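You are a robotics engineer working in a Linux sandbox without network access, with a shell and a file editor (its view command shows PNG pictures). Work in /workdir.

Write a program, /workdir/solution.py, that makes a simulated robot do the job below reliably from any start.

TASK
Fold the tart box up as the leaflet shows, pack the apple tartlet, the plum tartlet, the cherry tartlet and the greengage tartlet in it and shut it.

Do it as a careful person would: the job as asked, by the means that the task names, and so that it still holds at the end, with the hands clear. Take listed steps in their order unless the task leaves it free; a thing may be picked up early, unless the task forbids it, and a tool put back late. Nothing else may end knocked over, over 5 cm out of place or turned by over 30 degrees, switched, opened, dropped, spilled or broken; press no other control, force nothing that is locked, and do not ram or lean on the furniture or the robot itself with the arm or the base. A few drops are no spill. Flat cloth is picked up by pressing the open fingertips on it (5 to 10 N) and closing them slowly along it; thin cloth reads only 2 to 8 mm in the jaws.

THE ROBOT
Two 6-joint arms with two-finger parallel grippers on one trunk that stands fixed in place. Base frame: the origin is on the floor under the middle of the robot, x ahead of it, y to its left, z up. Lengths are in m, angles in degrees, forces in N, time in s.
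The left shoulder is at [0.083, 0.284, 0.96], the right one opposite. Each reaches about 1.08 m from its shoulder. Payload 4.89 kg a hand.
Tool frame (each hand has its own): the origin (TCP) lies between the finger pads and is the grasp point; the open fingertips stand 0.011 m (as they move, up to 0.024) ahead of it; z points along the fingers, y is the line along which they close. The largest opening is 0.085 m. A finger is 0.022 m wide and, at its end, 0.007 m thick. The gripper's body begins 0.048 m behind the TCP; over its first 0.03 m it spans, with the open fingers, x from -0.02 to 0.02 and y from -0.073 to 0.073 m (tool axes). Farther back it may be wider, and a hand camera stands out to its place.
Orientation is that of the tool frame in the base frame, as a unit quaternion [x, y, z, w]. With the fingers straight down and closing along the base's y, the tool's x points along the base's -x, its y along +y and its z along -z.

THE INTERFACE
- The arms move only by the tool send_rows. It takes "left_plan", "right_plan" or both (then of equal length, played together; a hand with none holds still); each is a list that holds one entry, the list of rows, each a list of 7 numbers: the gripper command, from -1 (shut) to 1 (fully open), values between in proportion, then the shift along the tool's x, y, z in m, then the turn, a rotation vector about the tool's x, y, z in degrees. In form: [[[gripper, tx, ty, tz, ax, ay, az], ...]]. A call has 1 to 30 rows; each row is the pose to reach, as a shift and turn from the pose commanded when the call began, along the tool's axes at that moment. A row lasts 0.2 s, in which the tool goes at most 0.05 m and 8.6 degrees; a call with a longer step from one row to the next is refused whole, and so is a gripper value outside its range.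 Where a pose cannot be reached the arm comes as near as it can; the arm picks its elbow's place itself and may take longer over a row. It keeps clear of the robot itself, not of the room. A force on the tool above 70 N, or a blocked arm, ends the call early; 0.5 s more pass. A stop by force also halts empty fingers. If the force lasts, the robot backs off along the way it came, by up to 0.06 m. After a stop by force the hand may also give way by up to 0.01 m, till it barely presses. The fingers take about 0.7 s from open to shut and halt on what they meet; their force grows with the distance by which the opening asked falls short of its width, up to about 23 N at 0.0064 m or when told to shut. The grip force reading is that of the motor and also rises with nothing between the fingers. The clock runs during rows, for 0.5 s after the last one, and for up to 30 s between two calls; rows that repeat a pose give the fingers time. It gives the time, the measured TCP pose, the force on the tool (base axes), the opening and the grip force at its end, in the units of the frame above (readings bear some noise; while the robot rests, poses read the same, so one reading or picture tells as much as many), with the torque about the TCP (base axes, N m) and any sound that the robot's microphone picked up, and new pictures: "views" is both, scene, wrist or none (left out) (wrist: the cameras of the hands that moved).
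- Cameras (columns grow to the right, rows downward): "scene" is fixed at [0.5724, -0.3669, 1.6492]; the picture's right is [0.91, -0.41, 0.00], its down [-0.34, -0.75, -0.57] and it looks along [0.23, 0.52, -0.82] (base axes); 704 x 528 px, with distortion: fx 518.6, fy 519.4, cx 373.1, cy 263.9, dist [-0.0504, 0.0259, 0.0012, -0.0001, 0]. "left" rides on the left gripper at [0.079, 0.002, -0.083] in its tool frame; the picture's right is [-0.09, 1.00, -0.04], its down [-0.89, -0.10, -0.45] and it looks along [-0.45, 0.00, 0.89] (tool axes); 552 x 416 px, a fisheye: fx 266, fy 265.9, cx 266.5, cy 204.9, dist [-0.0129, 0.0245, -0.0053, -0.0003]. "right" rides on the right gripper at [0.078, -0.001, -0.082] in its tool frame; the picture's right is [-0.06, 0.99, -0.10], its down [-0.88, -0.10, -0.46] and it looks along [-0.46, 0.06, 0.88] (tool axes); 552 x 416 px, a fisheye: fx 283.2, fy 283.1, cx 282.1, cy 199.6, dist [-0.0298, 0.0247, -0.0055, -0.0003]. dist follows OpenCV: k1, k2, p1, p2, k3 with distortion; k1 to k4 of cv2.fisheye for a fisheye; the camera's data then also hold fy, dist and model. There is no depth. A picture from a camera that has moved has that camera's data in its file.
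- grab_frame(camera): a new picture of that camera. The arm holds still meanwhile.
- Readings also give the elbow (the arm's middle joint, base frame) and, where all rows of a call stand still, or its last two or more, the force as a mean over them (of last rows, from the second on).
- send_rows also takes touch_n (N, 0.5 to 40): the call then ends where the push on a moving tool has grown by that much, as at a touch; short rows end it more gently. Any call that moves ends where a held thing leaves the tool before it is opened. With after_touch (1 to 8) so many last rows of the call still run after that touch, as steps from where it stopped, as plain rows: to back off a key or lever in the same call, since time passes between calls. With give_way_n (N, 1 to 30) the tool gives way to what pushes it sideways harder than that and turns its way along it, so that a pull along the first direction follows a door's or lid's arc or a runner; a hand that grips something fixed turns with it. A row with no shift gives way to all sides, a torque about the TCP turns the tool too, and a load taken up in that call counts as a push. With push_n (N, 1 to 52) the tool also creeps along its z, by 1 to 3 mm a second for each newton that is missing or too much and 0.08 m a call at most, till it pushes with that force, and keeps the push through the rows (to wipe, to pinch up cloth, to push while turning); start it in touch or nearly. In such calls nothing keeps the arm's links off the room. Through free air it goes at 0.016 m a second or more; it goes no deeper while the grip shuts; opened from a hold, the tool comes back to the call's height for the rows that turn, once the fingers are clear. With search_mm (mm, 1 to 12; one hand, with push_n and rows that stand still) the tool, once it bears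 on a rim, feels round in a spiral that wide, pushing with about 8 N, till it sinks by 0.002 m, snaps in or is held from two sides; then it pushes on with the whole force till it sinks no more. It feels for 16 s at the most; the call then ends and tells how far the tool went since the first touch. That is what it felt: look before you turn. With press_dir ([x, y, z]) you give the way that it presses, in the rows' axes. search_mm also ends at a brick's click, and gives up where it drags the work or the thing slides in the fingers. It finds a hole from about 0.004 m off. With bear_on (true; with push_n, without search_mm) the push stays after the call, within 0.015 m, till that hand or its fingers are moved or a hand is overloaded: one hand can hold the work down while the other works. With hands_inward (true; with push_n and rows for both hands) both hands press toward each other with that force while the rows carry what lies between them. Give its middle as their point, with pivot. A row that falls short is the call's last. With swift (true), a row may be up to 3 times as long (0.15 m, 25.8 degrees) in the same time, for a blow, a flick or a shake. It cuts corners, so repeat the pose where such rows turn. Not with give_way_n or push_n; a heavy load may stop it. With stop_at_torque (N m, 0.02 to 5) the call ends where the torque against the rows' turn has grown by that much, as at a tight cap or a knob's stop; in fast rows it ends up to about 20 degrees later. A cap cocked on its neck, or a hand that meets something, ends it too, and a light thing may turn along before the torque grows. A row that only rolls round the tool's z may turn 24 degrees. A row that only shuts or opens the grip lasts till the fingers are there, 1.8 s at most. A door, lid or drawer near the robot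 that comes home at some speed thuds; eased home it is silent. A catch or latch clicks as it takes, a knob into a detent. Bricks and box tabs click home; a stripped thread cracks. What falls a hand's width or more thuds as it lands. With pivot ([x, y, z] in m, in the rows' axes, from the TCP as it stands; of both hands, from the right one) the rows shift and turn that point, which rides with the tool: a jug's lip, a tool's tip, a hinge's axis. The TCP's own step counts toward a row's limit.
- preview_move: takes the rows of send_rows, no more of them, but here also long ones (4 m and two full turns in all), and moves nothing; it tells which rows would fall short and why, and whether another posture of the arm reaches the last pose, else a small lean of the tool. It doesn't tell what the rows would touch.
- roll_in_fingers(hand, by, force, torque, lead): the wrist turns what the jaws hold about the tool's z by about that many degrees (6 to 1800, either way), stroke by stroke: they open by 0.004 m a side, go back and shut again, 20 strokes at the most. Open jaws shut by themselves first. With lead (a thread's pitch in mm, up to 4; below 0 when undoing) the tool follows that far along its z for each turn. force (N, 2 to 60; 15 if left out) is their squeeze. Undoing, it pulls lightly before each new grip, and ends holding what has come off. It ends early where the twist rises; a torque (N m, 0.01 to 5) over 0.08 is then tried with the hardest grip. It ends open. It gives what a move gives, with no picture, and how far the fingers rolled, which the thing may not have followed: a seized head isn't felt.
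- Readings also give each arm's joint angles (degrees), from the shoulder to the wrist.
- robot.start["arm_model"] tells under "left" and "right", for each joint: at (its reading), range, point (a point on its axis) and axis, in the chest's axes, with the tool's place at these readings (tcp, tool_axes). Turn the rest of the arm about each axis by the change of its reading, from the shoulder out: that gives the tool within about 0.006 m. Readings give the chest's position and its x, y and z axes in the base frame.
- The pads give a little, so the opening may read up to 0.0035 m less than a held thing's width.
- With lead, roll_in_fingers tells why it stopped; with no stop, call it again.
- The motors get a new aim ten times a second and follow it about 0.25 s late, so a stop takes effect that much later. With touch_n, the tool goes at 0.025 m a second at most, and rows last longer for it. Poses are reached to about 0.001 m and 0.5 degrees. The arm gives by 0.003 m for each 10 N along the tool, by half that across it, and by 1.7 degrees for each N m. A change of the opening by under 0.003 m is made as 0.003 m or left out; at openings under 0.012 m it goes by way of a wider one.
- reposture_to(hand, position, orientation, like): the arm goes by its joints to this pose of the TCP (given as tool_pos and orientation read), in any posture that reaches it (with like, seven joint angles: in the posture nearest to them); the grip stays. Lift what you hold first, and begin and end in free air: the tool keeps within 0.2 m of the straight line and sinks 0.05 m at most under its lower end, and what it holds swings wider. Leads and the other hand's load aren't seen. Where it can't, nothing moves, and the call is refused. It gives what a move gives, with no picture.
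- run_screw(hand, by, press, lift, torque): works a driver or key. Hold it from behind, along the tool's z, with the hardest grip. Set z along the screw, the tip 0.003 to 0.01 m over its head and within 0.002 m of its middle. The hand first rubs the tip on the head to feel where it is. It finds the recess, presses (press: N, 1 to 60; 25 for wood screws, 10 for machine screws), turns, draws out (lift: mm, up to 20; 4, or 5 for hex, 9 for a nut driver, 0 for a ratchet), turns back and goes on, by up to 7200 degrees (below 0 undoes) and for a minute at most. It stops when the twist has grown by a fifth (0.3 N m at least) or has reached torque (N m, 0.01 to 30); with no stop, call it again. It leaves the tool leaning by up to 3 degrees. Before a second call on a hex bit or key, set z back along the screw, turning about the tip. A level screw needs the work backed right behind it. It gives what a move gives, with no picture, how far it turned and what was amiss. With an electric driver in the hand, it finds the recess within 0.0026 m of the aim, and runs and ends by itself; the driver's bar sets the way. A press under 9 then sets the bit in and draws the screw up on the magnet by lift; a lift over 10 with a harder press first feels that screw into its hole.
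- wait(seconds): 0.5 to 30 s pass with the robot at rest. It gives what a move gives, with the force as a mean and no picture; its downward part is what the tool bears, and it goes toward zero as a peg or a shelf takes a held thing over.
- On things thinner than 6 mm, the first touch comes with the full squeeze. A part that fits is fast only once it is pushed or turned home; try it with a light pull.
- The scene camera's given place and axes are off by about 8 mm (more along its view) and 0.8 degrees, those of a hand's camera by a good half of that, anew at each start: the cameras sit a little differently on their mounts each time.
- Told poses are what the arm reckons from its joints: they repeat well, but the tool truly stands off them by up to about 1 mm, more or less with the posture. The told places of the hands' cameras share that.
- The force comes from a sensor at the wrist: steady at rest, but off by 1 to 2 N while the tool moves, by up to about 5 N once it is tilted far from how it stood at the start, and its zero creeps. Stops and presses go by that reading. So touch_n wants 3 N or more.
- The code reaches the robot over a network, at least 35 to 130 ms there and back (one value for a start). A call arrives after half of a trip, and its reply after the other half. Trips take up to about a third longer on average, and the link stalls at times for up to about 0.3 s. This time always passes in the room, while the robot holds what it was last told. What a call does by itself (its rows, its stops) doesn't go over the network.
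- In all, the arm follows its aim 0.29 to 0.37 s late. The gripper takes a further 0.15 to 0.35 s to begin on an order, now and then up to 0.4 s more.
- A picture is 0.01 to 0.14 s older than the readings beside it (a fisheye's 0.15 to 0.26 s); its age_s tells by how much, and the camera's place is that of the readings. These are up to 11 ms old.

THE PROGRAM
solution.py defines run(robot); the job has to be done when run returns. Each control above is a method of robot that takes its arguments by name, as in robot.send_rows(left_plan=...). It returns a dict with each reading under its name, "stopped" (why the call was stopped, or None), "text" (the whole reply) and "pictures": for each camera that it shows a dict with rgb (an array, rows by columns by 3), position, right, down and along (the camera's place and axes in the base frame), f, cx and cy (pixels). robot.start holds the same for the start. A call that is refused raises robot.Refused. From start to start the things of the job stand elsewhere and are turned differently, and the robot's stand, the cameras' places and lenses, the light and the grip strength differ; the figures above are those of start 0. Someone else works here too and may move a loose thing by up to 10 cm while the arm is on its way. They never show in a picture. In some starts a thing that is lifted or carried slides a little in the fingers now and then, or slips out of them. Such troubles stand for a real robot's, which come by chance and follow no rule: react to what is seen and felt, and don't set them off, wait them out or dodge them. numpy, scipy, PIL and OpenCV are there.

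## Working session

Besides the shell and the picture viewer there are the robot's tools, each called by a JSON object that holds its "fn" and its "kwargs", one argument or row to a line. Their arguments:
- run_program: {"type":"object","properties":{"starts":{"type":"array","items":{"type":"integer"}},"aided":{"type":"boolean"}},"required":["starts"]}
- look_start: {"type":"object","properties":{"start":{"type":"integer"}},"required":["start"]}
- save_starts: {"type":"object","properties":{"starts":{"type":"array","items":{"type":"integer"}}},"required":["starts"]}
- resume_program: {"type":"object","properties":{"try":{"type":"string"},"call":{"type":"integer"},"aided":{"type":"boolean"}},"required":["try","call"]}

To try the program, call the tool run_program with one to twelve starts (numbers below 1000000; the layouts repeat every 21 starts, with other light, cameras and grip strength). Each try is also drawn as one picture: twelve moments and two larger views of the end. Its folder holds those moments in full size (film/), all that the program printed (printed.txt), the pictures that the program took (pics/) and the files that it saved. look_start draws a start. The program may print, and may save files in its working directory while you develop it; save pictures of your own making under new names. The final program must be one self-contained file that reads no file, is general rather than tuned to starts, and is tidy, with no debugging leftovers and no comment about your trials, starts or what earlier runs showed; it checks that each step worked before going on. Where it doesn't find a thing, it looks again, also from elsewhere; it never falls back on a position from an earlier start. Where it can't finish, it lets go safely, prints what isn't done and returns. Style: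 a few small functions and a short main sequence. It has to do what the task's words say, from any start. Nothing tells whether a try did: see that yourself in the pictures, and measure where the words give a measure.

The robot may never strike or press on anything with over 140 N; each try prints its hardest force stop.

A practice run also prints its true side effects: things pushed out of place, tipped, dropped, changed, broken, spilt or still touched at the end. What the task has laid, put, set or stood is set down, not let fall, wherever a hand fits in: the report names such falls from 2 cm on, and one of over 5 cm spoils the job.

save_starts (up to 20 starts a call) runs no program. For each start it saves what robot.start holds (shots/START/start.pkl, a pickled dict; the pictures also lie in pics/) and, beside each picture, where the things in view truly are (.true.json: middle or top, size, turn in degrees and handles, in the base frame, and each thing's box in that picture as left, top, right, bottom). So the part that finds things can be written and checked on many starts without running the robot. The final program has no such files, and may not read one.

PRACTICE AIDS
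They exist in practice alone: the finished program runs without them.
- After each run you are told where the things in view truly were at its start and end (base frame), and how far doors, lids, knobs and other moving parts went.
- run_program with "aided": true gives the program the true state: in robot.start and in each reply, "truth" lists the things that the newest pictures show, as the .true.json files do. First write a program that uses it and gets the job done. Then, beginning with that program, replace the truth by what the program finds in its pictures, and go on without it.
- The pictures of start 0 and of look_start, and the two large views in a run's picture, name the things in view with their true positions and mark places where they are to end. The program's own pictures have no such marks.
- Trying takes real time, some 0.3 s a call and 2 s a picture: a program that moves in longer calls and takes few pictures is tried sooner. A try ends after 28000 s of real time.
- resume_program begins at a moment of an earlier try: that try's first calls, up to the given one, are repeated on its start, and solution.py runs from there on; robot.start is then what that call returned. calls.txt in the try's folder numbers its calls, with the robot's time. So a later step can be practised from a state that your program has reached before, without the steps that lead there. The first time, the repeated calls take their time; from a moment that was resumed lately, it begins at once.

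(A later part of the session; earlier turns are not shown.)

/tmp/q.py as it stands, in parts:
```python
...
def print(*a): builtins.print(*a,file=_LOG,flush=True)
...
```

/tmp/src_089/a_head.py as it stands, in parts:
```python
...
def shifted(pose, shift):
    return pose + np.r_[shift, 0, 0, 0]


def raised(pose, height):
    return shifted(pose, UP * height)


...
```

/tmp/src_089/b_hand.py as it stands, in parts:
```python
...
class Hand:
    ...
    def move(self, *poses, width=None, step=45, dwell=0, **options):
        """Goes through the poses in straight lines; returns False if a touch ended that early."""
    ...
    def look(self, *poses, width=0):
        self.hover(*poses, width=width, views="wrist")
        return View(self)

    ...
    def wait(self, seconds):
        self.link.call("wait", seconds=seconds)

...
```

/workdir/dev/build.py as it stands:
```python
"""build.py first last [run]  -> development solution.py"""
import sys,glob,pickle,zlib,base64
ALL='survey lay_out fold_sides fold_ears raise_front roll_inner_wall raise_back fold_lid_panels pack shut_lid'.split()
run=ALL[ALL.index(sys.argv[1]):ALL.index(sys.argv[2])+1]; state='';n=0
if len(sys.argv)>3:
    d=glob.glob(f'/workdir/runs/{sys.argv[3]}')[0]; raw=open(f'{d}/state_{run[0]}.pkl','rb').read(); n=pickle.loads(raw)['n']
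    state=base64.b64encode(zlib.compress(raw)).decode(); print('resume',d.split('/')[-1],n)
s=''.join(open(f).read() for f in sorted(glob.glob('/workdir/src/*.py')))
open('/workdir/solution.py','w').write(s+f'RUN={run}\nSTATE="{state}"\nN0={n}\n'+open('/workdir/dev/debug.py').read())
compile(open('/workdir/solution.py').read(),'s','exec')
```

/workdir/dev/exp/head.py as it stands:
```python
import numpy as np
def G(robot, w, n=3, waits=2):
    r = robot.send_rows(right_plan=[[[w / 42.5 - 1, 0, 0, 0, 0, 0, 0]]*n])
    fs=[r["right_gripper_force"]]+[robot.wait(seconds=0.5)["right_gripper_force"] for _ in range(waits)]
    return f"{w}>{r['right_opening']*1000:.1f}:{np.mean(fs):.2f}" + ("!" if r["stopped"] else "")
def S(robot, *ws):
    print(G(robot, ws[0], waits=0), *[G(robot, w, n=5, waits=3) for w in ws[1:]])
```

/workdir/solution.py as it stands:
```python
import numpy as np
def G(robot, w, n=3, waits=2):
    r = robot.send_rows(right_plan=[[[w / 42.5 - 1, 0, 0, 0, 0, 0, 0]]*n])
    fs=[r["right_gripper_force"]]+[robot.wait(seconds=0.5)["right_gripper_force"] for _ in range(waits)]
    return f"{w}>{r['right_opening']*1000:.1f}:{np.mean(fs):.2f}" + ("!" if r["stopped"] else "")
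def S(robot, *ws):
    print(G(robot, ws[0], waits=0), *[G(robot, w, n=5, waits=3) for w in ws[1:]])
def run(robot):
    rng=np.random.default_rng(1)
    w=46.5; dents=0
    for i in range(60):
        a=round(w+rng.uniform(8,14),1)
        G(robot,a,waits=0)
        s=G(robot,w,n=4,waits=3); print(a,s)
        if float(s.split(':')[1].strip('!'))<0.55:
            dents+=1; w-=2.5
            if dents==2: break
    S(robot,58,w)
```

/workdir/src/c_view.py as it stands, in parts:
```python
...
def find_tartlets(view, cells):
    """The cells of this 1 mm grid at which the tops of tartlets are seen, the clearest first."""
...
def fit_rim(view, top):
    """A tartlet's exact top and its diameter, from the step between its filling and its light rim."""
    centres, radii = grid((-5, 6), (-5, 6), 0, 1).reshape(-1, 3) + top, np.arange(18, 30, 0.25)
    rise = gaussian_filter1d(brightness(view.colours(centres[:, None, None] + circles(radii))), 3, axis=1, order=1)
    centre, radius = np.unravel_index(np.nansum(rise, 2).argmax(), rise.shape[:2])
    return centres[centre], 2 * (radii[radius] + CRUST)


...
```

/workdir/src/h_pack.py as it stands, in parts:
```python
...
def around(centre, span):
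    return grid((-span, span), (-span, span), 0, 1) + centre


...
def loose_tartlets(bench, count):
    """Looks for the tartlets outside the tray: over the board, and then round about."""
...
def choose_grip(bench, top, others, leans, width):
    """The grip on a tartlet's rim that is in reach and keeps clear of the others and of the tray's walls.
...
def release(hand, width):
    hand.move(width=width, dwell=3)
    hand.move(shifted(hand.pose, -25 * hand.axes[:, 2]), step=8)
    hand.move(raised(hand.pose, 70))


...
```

```bash
cd /workdir && cat dev/exp/head.py > solution.py; cat >> solution.py <<'EOF'
def run(robot):
    for i in range(40):
        out=[G(robot,55,waits=0),G(robot,52,waits=0),G(robot,49,n=5,waits=1),G(robot,46,n=5,waits=3)]
        print(*out)
        if float(out[-1].split(':')[1].strip('!'))<0.55: break
EOF
```

```text
(no output)
```

{"fn": "resume_program", "kwargs": {
  "try": "089_start116",
  "call": 368
}}

```text
start 116: the program ran to its end; ended at 1048 s after 48 calls; force stops 0; side effects: plum tartlet broken; plum tartlet is still touched; picture: runs/099_start116/film.png
truly, at the start (base frame, m): tart box middle [0.791, 0.231, 0.734], turned 173.0 degrees; apple tartlet middle [0.946, -0.165, 0.755], turned -161.0 degrees; tart box inside top [0.791, 0.229, 0.736], turned 173.0 degrees; plum tartlet middle [1.063, -0.243, 0.755], turned 142.0 degrees; cherry tartlet middle [1.013, -0.141, 0.755], turned -121.0 degrees; greengage tartlet middle [1.0, -0.286, 0.755], turned 115.0 degrees; tart box right side middle [0.687, 0.243, 0.734], turned to -0.0 degrees (shut 90.0, open 0.0); tart box right back ear middle [0.674, 0.134, 0.734], turned to 0.0 degrees (shut 90.0, open 0.0); tart box right front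 ear middle [0.7, 0.352, 0.734], turned to -0.0 degrees (shut 90.0, open 0.0); tart box back wall middle [0.778, 0.122, 0.734], turned to -0.0 degrees (shut 90.0, open 0.0); tart box right lid wing middle [0.672, 0.026, 0.734], turned to 0.0 degrees (shut 90.0, open 0.0); tart box front wall middle [0.804, 0.34, 0.734], turned to -0.0 degrees (shut 90.0, open 0.0); tart box lid middle [0.766, 0.018, 0.734], turned to 0.0 degrees (shut 90.0, open 0.0); tart box wall top middle [0.807, 0.368, 0.734], turned to -0.0 degrees (shut 90.0, open 0.0); tart box left side middle [0.895, 0.218, 0.734], turned to -0.0 degrees (shut 90.0, open 0.0); tart box inner wall middle [0.811, 0.397, 0.734], turned to 0.0 degrees (shut 90.0, open 0.0)
truly, at the end (base frame, m): tart box middle [0.745, 0.007, 0.734], turned 1.0 degrees; apple tartlet middle [0.713, 0.04, 0.745], turned -86.0 degrees; tart box inside top [0.745, 0.009, 0.736], turned 1.0 degrees; plum tartlet middle [1.065, -0.243, 0.755], turned 142.0 degrees; cherry tartlet middle [0.774, 0.039, 0.745], turned -122.0 degrees; greengage tartlet middle [0.715, -0.023, 0.745], turned -71.0 degrees; pastry board middle [1.005, -0.223, 0.739], turned -154.0 degrees; tart box lid flap middle [0.739, 0.264, 0.868], turned to 67.8 degrees (shut 90.0, open 0.0); tart box lid middle [0.74, 0.201, 0.804], turned to -0.4 degrees (shut 90.0, open 0.0); tart box right lid wing middle [0.816, 0.195, 0.823], turned to 88.6 degrees (shut 90.0, open 0.0); tart box left lid wing middle [0.666, 0.191, 0.823], turned to 88.8 degrees (shut 90.0, open 0.0); tart box right front ear middle [0.797, -0.072, 0.76], turned to 89.6 degrees (shut 90.0, open 0.0); tart box right side middle [0.824, 0.009, 0.76], turned to 89.7 degrees (shut 90.0, open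 0.0); tart box front wall middle [0.747, -0.077, 0.76], turned to 89.5 degrees (shut 90.0, open 0.0); tart box wall top middle [0.747, -0.074, 0.785], turned to 92.5 degrees (shut 90.0, open 0.0); tart box inner wall middle [0.747, -0.07, 0.76], turned to 86.7 degrees (shut 90.0, open 0.0)
truly, parts that move: tart box right side turns from 90 (shut) to 0 (open) degrees: -0 at the start, -0 to 89.7 on the way, 89.7 at the end; tart box right back ear turns from 90 (shut) to 0 (open) degrees: 0 at the start, 0 to 0 on the way, 0 at the end; tart box right front ear turns from 90 (shut) to 0 (open) degrees: -0 at the start, -0 to 89.6 on the way, 89.6 at the end; tart box back wall turns from 90 (shut) to 0 (open) degrees: -0 at the start, -0 to -0 on the way, -0 at the end; tart box right lid wing turns from 90 (shut) to 0 (open) degrees: 0 at the start, 0 to 88.6 on the way, 88.6 at the end; tart box front wall turns from 90 (shut) to 0 (open) degrees: -0 at the start, -0 to 89.5 on the way, 89.5 at the end; tart box lid turns from 90 (shut) to 0 (open) degrees: 0 at the start, -0.4 to 0 on the way, -0.4 at the end; tart box wall top turns from 90 (shut) to 0 (open) degrees: -0 at the start, -0 to 92.5 on the way, 92.5 at the end
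55>55.7:0.00 52>52.8:0.00 49>48.6:0.40 46>45.1:1.65
55>54.7:0.10 52>51.8:0.00 49>49.3:0.55 46>45.4:2.02
55>55.0:0.00 52>52.5:0.10 49>49.6:0.20 46>45.1:2.12
55>55.7:0.00 52>52.5:0.10 49>49.6:0.40 46>46.4:0.57!
55>55.0:0.30 52>52.5:0.00 49>49.3:0.10 46>44.5:1.48
55>55.0:0.50 52>51.8:0.00 49>49.3:0.15 46>46.4:0.20!
```

```bash
cd /workdir && cat dev/exp/head.py > solution.py; cat >> solution.py <<'EOF'
def T(robot,w,sg):
    r=robot.send_rows(right_plan=[[[w/42.5-1,0.0006*sg,0,0,0,0,0]]])
    out=[r]+[robot.grab_frame(camera="left") for _ in range(5)]
    return ' '.join(f"{q.get('t',0)-r['t']:.1f}s {q.get('right_opening',0)*1000:.1f}:{q.get('right_gripper_force')}" for q in out)+("!" if r["stopped"] else "")
def run(robot):
    print(list(robot.preview_move(right_plan=[[[0.2,0,0,0,0,0,0]]])))
    print(G(robot,58,waits=0)); print(T(robot,55,1)); print(T(robot,52,-1))
    for i in range(4):
        print(G(robot,55,waits=0),G(robot,52,waits=0),G(robot,49,n=5,waits=1),T(robot,46,(-1)**i))
EOF
```

```text
(no output)
```

{"fn": "resume_program", "kwargs": {
  "try": "089_start116",
  "call": 368
}}

```text
start 116: the program ran to its end; ended at 1018 s after 54 calls; force stops 0; side effects: plum tartlet is still touched; picture: runs/100_start116/film.png
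truly, at the start (base frame, m): tart box middle [0.791, 0.231, 0.734], turned 173.0 degrees; apple tartlet middle [0.946, -0.165, 0.755], turned -161.0 degrees; tart box inside top [0.791, 0.229, 0.736], turned 173.0 degrees; plum tartlet middle [1.063, -0.243, 0.755], turned 142.0 degrees; cherry tartlet middle [1.013, -0.141, 0.755], turned -121.0 degrees; greengage tartlet middle [1.0, -0.286, 0.755], turned 115.0 degrees; tart box right side middle [0.687, 0.243, 0.734], turned to -0.0 degrees (shut 90.0, open 0.0); tart box right back ear middle [0.674, 0.134, 0.734], turned to 0.0 degrees (shut 90.0, open 0.0); tart box right front ear middle [0.7, 0.352, 0.734], turned to -0.0 degrees (shut 90.0, open 0.0); tart box back wall middle [0.778, 0.122, 0.734], turned to -0.0 degrees (shut 90.0, open 0.0); tart box right lid wing middle [0.672, 0.026, 0.734], turned to 0.0 degrees (shut 90.0, open 0.0); tart box front wall middle [0.804, 0.34, 0.734], turned to -0.0 degrees (shut 90.0, open 0.0); tart box lid middle [0.766, 0.018, 0.734], turned to 0.0 degrees (shut 90.0, open 0.0); tart box wall top middle [0.807, 0.368, 0.734], turned to -0.0 degrees (shut 90.0, open 0.0); tart box left side middle [0.895, 0.218, 0.734], turned to -0.0 degrees (shut 90.0, open 0.0); tart box inner wall middle [0.811, 0.397, 0.734], turned to 0.0 degrees (shut 90.0, open 0.0)
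truly, at the end (base frame, m): tart box middle [0.745, 0.007, 0.734], turned 1.0 degrees; apple tartlet middle [0.713, 0.04, 0.745], turned -86.0 degrees; tart box inside top [0.745, 0.009, 0.736], turned 1.0 degrees; plum tartlet middle [1.064, -0.243, 0.755], turned 142.0 degrees; cherry tartlet middle [0.774, 0.039, 0.745], turned -122.0 degrees; greengage tartlet middle [0.715, -0.023, 0.745], turned -71.0 degrees; pastry board middle [1.005, -0.223, 0.739], turned -154.0 degrees; tart box lid flap middle [0.739, 0.264, 0.868], turned to 67.8 degrees (shut 90.0, open 0.0); tart box lid middle [0.74, 0.201, 0.804], turned to -0.4 degrees (shut 90.0, open 0.0); tart box right lid wing middle [0.816, 0.195, 0.823], turned to 88.6 degrees (shut 90.0, open 0.0); tart box left lid wing middle [0.666, 0.191, 0.823], turned to 88.8 degrees (shut 90.0, open 0.0); tart box right front ear middle [0.797, -0.072, 0.76], turned to 89.6 degrees (shut 90.0, open 0.0); tart box right side middle [0.824, 0.009, 0.76], turned to 89.7 degrees (shut 90.0, open 0.0); tart box front wall middle [0.747, -0.077, 0.76], turned to 89.5 degrees (shut 90.0, open 0.0); tart box wall top middle [0.747, -0.074, 0.785], turned to 92.5 degrees (shut 90.0, open 0.0); tart box inner wall middle [0.747, -0.07, 0.76], turned to 86.7 degrees (shut 90.0, open 0.0)
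truly, parts that move: tart box right side turns from 90 (shut) to 0 (open) degrees: -0 at the start, -0 to 89.7 on the way, 89.7 at the end; tart box right back ear turns from 90 (shut) to 0 (open) degrees: 0 at the start, 0 to 0 on the way, 0 at the end; tart box right front ear turns from 90 (shut) to 0 (open) degrees: -0 at the start, -0 to 89.6 on the way, 89.6 at the end; tart box back wall turns from 90 (shut) to 0 (open) degrees: -0 at the start, -0 to -0 on the way, -0 at the end; tart box right lid wing turns from 90 (shut) to 0 (open) degrees: 0 at the start, 0 to 88.6 on the way, 88.6 at the end; tart box front wall turns from 90 (shut) to 0 (open) degrees: -0 at the start, -0 to 89.5 on the way, 89.5 at the end; tart box lid turns from 90 (shut) to 0 (open) degrees: 0 at the start, -0.4 to 0 on the way, -0.4 at the end; tart box wall top turns from 90 (shut) to 0 (open) degrees: -0 at the start, -0 to 92.5 on the way, 92.5 at the end
['stopped', 'text', 'every row is in reach', 'pictures']
58>58.9:0.20
0.0s 55.7:0.1 -983.8s 0.0:None -983.8s 0.0:None -983.8s 0.0:None -983.8s 0.0:None -983.8s 0.0:None
0.0s 52.5:0.1 -986.1s 0.0:None -986.1s 0.0:None -986.1s 0.0:None -986.1s 0.0:None -986.1s 0.0:None
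55>55.7:0.00 52>52.5:0.00 49>49.6:0.65 0.0s 45.1:2.0 -993.6s 0.0:None -993.6s 0.0:None -993.6s 0.0:None -993.6s 0.0:None -993.6s 0.0:None
55>54.7:0.20 52>51.5:0.20 49>48.6:0.60 0.0s 45.4:1.6 -1001.4s 0.0:None -1001.4s 0.0:None -1001.4s 0.0:None -1001.4s 0.0:None -1001.4s 0.0:None
55>55.0:0.10 52>51.8:0.00 49>49.3:0.35 0.0s 45.4:1.7 -1009.3s 0.0:None -1009.3s 0.0:None -1009.3s 0.0:None -1009.3s 0.0:None -1009.3s 0.0:None
55>55.0:0.00 52>51.8:0.10 49>49.3:0.25 0.0s 46.1:1.2 -1017.4s 0.0:None -1017.4s 0.0:None -1017.4s 0.0:None -1017.4s 0.0:None -1017.4s 0.0:None
```

```bash
cd /workdir && cat dev/exp/head.py > solution.py; cat >> solution.py <<'EOF'
def run(robot):
    g=66/42.5-1
    robot.send_rows(right_plan=[[[g,0,0,0,0,0,0]]*3+[[g,0,0,-0.025,0,0,0]]*3],left_plan=[[[1,0,0,0,0,0,0]]*6])
    r=robot.send_rows(right_plan=[[[g,0,0,0.049,0,0,0]]],left_plan=[[[-0.7,0,0,0,0,0,0]]],touch_n=3)
    print(r["stopped"],r["left_opening"],r["t"])
EOF
cat dev/debug.py; cat src/e_bench.py | sed -n 1,140p
```

```text
# ======== development harness
import pickle,sys,traceback,time
np.set_printoptions(precision=1,suppress=True,linewidth=200)
_LOG=open('log.txt','w'); _S={'n':N0,'views':[],'T':{}}
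def LOG(*a): print(f"#{_S['n']} {_S['link'].reply['t']:.0f}s",*a,file=_LOG,flush=True)
def _truth(reply):
    t=reply.get('truth',[]); t=t['things'] if isinstance(t,dict) else t
    return {x['name'].replace('tart box ',''):x for x in t}
def _angles(N): return ' '.join(''.join(w[0] for w in k.split()).upper()+'='+str(round(v['now'])) for k,v in sorted(N.items()) if 'now' in v and abs(v['now'])>1.5)
def _truebox(N):
    b=N.get('tart box')
    if not b: return
    P=[];Q=[]
    for n,q in {'right side':(79,0),'left side':(-79,0),'back wall':(0,84),'front wall':(0,-84),'lid':(0,135),'lid flap':(0,293),'inner wall':(0,-142),'wall top':(0,-135),'left lid wing':(-74.6,214.4),'right lid wing':(74.6,214.4)}.items():
        if n in N and abs(N[n]['pivot'][2]-b['centre'][2])<.0015: P.append(N[n]['pivot'][:2]);Q.append(q)
    if len(P)<2: return Frame(*np.array(b['centre'])*1000-[0,0,1.5],b['yaw'])
    P=np.array(P+[b['centre'][:2]])@[1000,1000j];Q=np.array(Q+[(0,0)])@[1,1j]
    r=np.sum((P-P.mean())*np.conj(Q-Q.mean())); r/=abs(r); o=P.mean()-r*Q.mean()
    return Frame(o.real,o.imag,b['centre'][2]*1000-1.5,np.angle(r,deg=True))
def _state(N,box):
    t=_truebox(N)
    return (f"true {box.local(t.origin)} {(t.yaw-box.yaw+180)%360-180:.1f} tilt {N['tart box']['tilt']} " if t and box else '')+_angles(N)
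_call=Link.call
def call(s,control,**a):
    r=_call(s,control,**a); _S['n']+=1
    x=[l[:150] for l in r['text'].split('\n') if not l.startswith(('t:','left_','right_','chest','left joints','right joints','taken')) and 'as was asked' not in l]
    if r.get('stopped') and 'as was asked' in r['stopped']: x.append('touch')
    if x: LOG('   >',x)
    return r
Link.call=call
def NOTE(tag,h,box,see=False):
    x=''
    if tag=='round':
        C=[(np.array(t['centre'])*1000+[0,0,t['size'][2]*500]-box,n[:2],t.get('tilt')) for n,t in _truth(_S['link'].reply).items() if 'tartlet' in n]
        return LOG(' round',round(float(h),1),_S['bench'].box.local(box) if _S['bench'].box else box,*(min(C,key=lambda c:np.linalg.norm(c[0])) if C else ''))
    if not isinstance(h,Hand): return LOG(tag,h,box)
    if tag=='carried':
        x=f"grip {h.read('gripper_force')} "
        if AIDED: x+=str(min([(np.array(t['centre'])*1000-h.tip,n[:2],t.get('tilt')) for n,t in _truth(h.link.call('grab_frame',camera=see)).items() if 'tartlet' in n]+[(np.full(3,999),)],key=lambda c:np.linalg.norm(c[0])))
    elif see and AIDED: x=_state(_truth(h.link.call('grab_frame',camera='scene' if see is True else see)),_S['bench'].box)
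    LOG(tag,h.side[0],'cmd',box.local(h.pose[:3]),'meas',box.local(h.tip),'F',h.force@box.axes,'w',h.read('opening')*1000,x)
_view=View.__init__
def view(s,h):
    _view(s,h); b=_S['bench'].box; r=dict(h.link.reply); r['pictures']={h.side:s.picture}
    _S['views'].append((h.side,r,h.mount.copy(),b and (*b.origin,b.yaw),_S.get('step')))
View.__init__=view
_fit=fit
def fit(*a,**k):
    r=_fit(*a,**k); _S['share']=r[1]
    if k.get('calibrate'): LOG('calib',round(r[1],2),_S['bench'].left.mount,_S['bench'].right.mount)
    return r
_locate=Bench.locate
def locate(s,*a,**k):
    old=s.box; v=_locate(s,*a,**k)
    LOG('locate',s.box.origin,round(s.box.yaw,1),'moved',old.local(s.box.origin)[:2],round((s.box.yaw-old.yaw+180)%360-180,1),'share',round(_S['share'],2),_state(_truth(s.link.reply),s.box)); return v
Bench.locate=locate
_push=push
def push(b,h,m,i,w,O,T):
    b=_S['bench']; LOG('push',h.side,m,np.round(O[-1]),round(np.angle(T[-1],deg=True)),'risk',push_risks(b,np.array([m]),np.array([i]),O[None],T[None])[0],'margins now',folding_margins(b,place_of(b.box))[:,0]); _push(b,h,m,i,w,O,T)
def run(robot):
    global AIDED
    AIDED='truth' in robot.start
    b=Bench(robot); _S.update(link=b.link,bench=b)
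    if STATE:
        import base64,zlib
        d=pickle.loads(zlib.decompress(base64.b64decode(STATE)))
        b.box,b.board=Frame(*d['box']),Frame(*d['board']); b.room=Room.__new__(Room); b.room.edge=Frame(*d['edge'])
        b.room.cells=grid((200,1300),(-600,800),b.box.origin[2],5); b.room.clearances=d['clear'].astype(float)*3
        for h in(b.left,b.right): h.mount,h.tare,h.tcp,h.axes,h.width=d[h.side]
    try:
        for name in RUN:
            _S['step']=name
            if b.room:
                f=lambda q:(*q.origin,q.yaw)
                d=dict(n=_S['n'],box=f(b.box),board=f(b.board),edge=f(b.room.edge),clear=np.clip(b.room.clearances/3,-100,100).round().astype(np.int8))
                for h in(b.left,b.right): d[h.side]=(h.mount,h.tare,h.tcp,h.axes,h.width)
                pickle.dump(d,open(f'state_{name}.pkl','wb'))
            globals()[name](b)
            if name=='survey': LOG('edge',b.room.edge.origin,b.room.edge.yaw,'board',b.board.origin,round(b.board.yaw))
            LOG('== done',name,_state(_truth(b.link.call('grab_frame',camera='scene')),b.box) if AIDED else '')
    except Exception as e:
        LOG('FAILED',name,repr(e),'' if isinstance(e,Trouble) else traceback.format_exc())
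        for c in('scene','left','right'): LOG(_state(_truth(b.link.call('grab_frame',camera=c)),b.box))
    pickle.dump(_S['views'],open('views.pkl','wb'))

def peek(b):
    h=b.right; x,y,z=b.board.origin
    b.left.move(raised(b.left.pose,150))
    h.look(h.viewpoint(np.array([x,y,z+20,180,0,0.]),290))
    for n,t in _truth(b.link.reply).items():
        if 'tartlet' in n: h.look(h.viewpoint(np.r_[np.array(t['centre'])*1000,180,0,0.],180),width=75)
    h.move(ASIDE,width=0)
# ---------------------------------------------------------------- finding and placing the blank

class Bench:
    """The two hands, and what is known of the things on the table."""

    def __init__(self, robot):
        self.link = Link(robot)
        self.left, self.right = Hand(self.link, "left"), Hand(self.link, "right")
        self.box = self.board = self.room = self.all_upright = None

    def locate(self, hand, outline, target, distance):
        """Finds the box anew by a part of its outline, from farther off if need be."""
        for farther in (0, 60, 120):
            view = hand.look(hand.viewpoint(target, distance + farther))
            box, share = fit([view], self.box, outline)
            if share < 0.7:
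                _, guess = search([view], outline, self.box.origin[2], self.box.yaw + np.arange(-90, 91, 3),
                                  lambda cells: ~beside(self.box, cells, 200))
                box, share = max((box, share), fit([view], guess, outline), key=lambda found: found[1])
            if share > 0.45:
                self.box = box
                return view
        raise Trouble("the box cannot be made out")


def survey(bench):
    """Finds the blank, the table's height, the board and the free room."""
    left, right = bench.left, bench.right
    for height in (1050, 1150):
        views = [hand.look(np.array([x, y, height, 180, lean, 0.0]))
                 for hand, x, y in ((left, 700, 330), (right, 760, -240)) for lean in (8, -20)]
        _, blank = max((search(views, BLANK, z, range(0, 360, 4), lambda cells: cells[..., 1] > -400)
                        for z in range(700, 781, 20)), key=lambda found: found[0])
        blank, share = fit(views[1:2], blank, BLANK, spans=(20, 10))
        tops = find_tartlets(views[-1], grid((550, 1200), (-600, 200), blank.origin[2] + 30, 1))
        if share > 0.3 and tops:
            break
    else:
        raise Trouble("the blank or the tartlets are not to be seen")
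    right.move(right.aside)
    left.hover(blank.pose(0, 20, 40, 180 - blank.yaw))
    if left.move(raised(left.pose, -75), touch_n=4) or not left.press(-UP, 5):
        raise Trouble("the table is not where it seemed to be")
    blank.origin[2] = left.tip[2] - CARD
    bench.box, _ = fit(views, blank, BLANK, calibrate=True)
    bench.board = find_board(views[2:], blank.origin[2], np.median(tops[:3], 0),
                             lambda cells: beside(bench.box, cells, 15))
    bench.room = Room(views, find_table_edge(views[::2], bench.box, bench.board), bench.box, bench.board)


def push(bench, hand, middle, inward, width, origins, turns):
    """Pushes the blank by an edge, with both fingers, through these places."""
    fingers = middle + inward * np.add.outer([0, -35], [1j * (width / 2 + 7), -1j * (width / 2 + 7)]).ravel()
    overhang = -bench.room.depth(origins[:, None] + turns[:, None] * fingers).max(1)
    levels = bench.box.origin[2] - np.clip(overhang / 2 - 6, 0, 10)  # the card sags beyond the table's edge
    toward_robot = (turns[len(turns) // 2] * inward).real < 0
    lean = 15 * toward_robot

    def behind(index, gap, height):
        way = turns[index] * inward
        spot = origins[index] + turns[index] * middle - way * (11 * cos(lean) + gap)
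        return np.array([spot.real, spot.imag, levels[index] + 11 * sin(lean) + height,
                         np.angle(way if toward_robot else -way, deg=True), lean * way.real, lean * way.imag])

    if hand is bench.right:
        bench.left.move(bench.left.aside)
    hand.hover(behind(0, 13, 100), behind(0, 13, 25), width=width)
    if hand.move(behind(0, 13, 0.5), touch_n=7):
        if hand.move(*(behind(index, 0, 0.5) for index in range(len(turns))), touch_n=15):
            hand.move(behind(-1, 5, 3))
    hand.move(raised(hand.pose, 80))
    if hand is bench.right:
        hand.move(hand.aside)
    bench.box = Frame(origins[-1].real, origins[-1].imag, bench.box.origin[2], np.angle(turns[-1], deg=True))


def hold_blank(bench, view):
    """Calibrates the cameras on the blank and pins it; returns whether it was still in its place."""
    left, right, box = bench.left, bench.right, bench.box
    views = [view, left.look(left.viewpoint(box.pose(0, 200, 0, 90), 260)),
             right.look(right.viewpoint(box.pose(0, -100, 0, 270, 0, -12), 260)),
             right.look(right.viewpoint(box.pose(0, -45, 0, 180, 0, -30), 230))]
    box, _ = fit(views, box, BLANK, calibrate=True)
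    right.hover(box.pose(0, -45, 50, 180, 0, -30))
    right.pin(box.pose(0, -45, CARD, 180, 0, -30))
    bench.box = box
    bench.locate(left, BLANK[:, BLANK[0, :, 1] > 0], box.pose(0, 150, 0, 90), 260)
    return np.linalg.norm(bench.box.origin - box.origin) < 12


def lay_out(bench):
    """Pushes the blank to where both hands can work on it, and holds it down there."""
    for pushes in range(16):
        view = bench.locate(bench.left, BLANK, bench.box.pose(0, 70, 0, 180 - bench.box.yaw), 380)
        if folding_margins(bench, place_of(bench.box)).min() < -1.5 * pushes:
            push(bench, *plan_push(bench, np.random.default_rng(pushes)))
        elif hold_blank(bench, view):
            return
        else:
            bench.right.hover(raised(bench.right.pose, 100), bench.right.aside)
    raise Trouble("the blank could not be brought within reach of both hands")
```

{"fn": "resume_program", "kwargs": {
  "try": "089_start116",
  "call": 368
}}

```text
start 116: the program ran to its end; ended at 987 s after 2 calls; force stops 0; side effects: tart board is still touched; picture: runs/101_start116/film.png
truly, at the start (base frame, m): tart box middle [0.791, 0.231, 0.734], turned 173.0 degrees; apple tartlet middle [0.946, -0.165, 0.755], turned -161.0 degrees; tart box inside top [0.791, 0.229, 0.736], turned 173.0 degrees; plum tartlet middle [1.063, -0.243, 0.755], turned 142.0 degrees; cherry tartlet middle [1.013, -0.141, 0.755], turned -121.0 degrees; greengage tartlet middle [1.0, -0.286, 0.755], turned 115.0 degrees; tart box right side middle [0.687, 0.243, 0.734], turned to -0.0 degrees (shut 90.0, open 0.0); tart box right back ear middle [0.674, 0.134, 0.734], turned to 0.0 degrees (shut 90.0, open 0.0); tart box right front ear middle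 [0.7, 0.352, 0.734], turned to -0.0 degrees (shut 90.0, open 0.0); tart box back wall middle [0.778, 0.122, 0.734], turned to -0.0 degrees (shut 90.0, open 0.0); tart box right lid wing middle [0.672, 0.026, 0.734], turned to 0.0 degrees (shut 90.0, open 0.0); tart box front wall middle [0.804, 0.34, 0.734], turned to -0.0 degrees (shut 90.0, open 0.0); tart box lid middle [0.766, 0.018, 0.734], turned to 0.0 degrees (shut 90.0, open 0.0); tart box wall top middle [0.807, 0.368, 0.734], turned to -0.0 degrees (shut 90.0, open 0.0); tart box left side middle [0.895, 0.218, 0.734], turned to -0.0 degrees (shut 90.0, open 0.0); tart box inner wall middle [0.811, 0.397, 0.734], turned to 0.0 degrees (shut 90.0, open 0.0)
truly, at the end (base frame, m): tart box middle [0.745, 0.007, 0.734], turned 1.0 degrees; apple tartlet middle [0.713, 0.04, 0.745], turned -86.0 degrees; tart box inside top [0.745, 0.009, 0.736], turned 1.0 degrees; plum tartlet middle [1.065, -0.243, 0.755], turned 142.0 degrees; cherry tartlet middle [0.774, 0.039, 0.745], turned -122.0 degrees; greengage tartlet middle [0.715, -0.023, 0.745], turned -71.0 degrees; pastry board middle [1.008, -0.222, 0.739], turned -154.0 degrees; tart box lid flap middle [0.739, 0.264, 0.868], turned to 67.8 degrees (shut 90.0, open 0.0); tart box lid middle [0.74, 0.201, 0.804], turned to -0.4 degrees (shut 90.0, open 0.0); tart box right lid wing middle [0.816, 0.195, 0.823], turned to 88.6 degrees (shut 90.0, open 0.0); tart box left lid wing middle [0.666, 0.191, 0.823], turned to 88.8 degrees (shut 90.0, open 0.0); tart box right front ear middle [0.797, -0.072, 0.76], turned to 89.6 degrees (shut 90.0, open 0.0); tart box right side middle [0.824, 0.009, 0.76], turned to 89.7 degrees (shut 90.0, open 0.0); tart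 box front wall middle [0.747, -0.077, 0.76], turned to 89.5 degrees (shut 90.0, open 0.0); tart box wall top middle [0.747, -0.074, 0.785], turned to 92.5 degrees (shut 90.0, open 0.0); tart box inner wall middle [0.747, -0.07, 0.76], turned to 86.7 degrees (shut 90.0, open 0.0)
truly, parts that move: tart box right side turns from 90 (shut) to 0 (open) degrees: -0 at the start, -0 to 89.7 on the way, 89.7 at the end; tart box right back ear turns from 90 (shut) to 0 (open) degrees: 0 at the start, 0 to 0 on the way, 0 at the end; tart box right front ear turns from 90 (shut) to 0 (open) degrees: -0 at the start, -0 to 89.6 on the way, 89.6 at the end; tart box back wall turns from 90 (shut) to 0 (open) degrees: -0 at the start, -0 to 33 on the way, 33 at the end; tart box right lid wing turns from 90 (shut) to 0 (open) degrees: 0 at the start, 0 to 88.6 on the way, 88.6 at the end; tart box front wall turns from 90 (shut) to 0 (open) degrees: -0 at the start, -0 to 89.5 on the way, 89.5 at the end; tart box lid turns from 90 (shut) to 0 (open) degrees: 0 at the start, -0.4 to 0 on the way, -0.4 at the end; tart box wall top turns from 90 (shut) to 0 (open) degrees: -0 at the start, -0 to 92.5 on the way, 92.5 at the end
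stopped in row 1 (right hand): the force on the tool changed by as much as was asked; the commanded pose now lies on the row's line, as far along as the tool got 0.0128 986.6
```

```bash
cd /workdir && cat > dev/exp/mass.py <<'EOF'

def mass(b):
    h=b.right; rng=np.random.default_rng(int(abs(h.tcp[0])*1000+b.box.origin[0]*1000)%100000)
    b.left.move(raised(b.left.pose,150),b.left.aside)
    tops=loose_tartlets(b,4); R=h.link.robot; out=open('mass.txt','w')
    def G(w,n,waits):
        r=R.send_rows(right_plan=[[[w/42.5-1,0,0,0,0,0,0]]*n])
        fs=[r["right_gripper_force"]]+[R.wait(seconds=0.5)["right_gripper_force"] for _ in range(waits)]
        h.width=w
        return r['right_opening']*1000,np.mean(fs),int(bool(r['stopped']))
    for k,top in enumerate(tops):
        others=[t for t in tops if t is not top]; dent=0; D=None
        for block in range(4):
            grip=choose_grip(b,top,others,range(12,47,2),JAWS_OPEN)
            view=h.look(raised(grip,80),raised(grip,36),width=JAWS_OPEN)
            seen=find_tartlets(view,around(top,50))
            if not seen or np.linalg.norm(seen[0]-top)>12: break
            middle,d=fit_rim(view,seen[0]); D=D or d
            grip=shifted(grip,middle-top); top=middle
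            h.move(raised(grip,20),step=10); h.move(grip,step=2.5,touch_n=4)
            for i in range(12):
                travel=rng.choice([3,3,5,6,7,8,9,10,11,13,15,18,22]); depth=rng.uniform(3.5,6); w=D-dent-depth
                a=G(w+max(travel,9)+3,1,0)
                if travel==3: G(w+6,1,0)
                a=G(w+travel,3,0); c=G(w,5,2)
                print(k,round(np.linalg.norm(grip[4:])),D,dent,travel,round(depth,2),round(w,2),*np.round(a,2),*np.round(c,2),file=out,flush=True)
                if c[1]<0.45 and G(w,1,2)[1]<0.45: dent+=2
                if dent>4: break
            release(h,JAWS_OPEN)
            if dent>4: break
EOF
python dev/build.py survey survey && sed -i "s/^RUN=.*/RUN=['survey','mass']/" solution.py && cat dev/exp/mass.py >> solution.py
```

```text
(no output)
```

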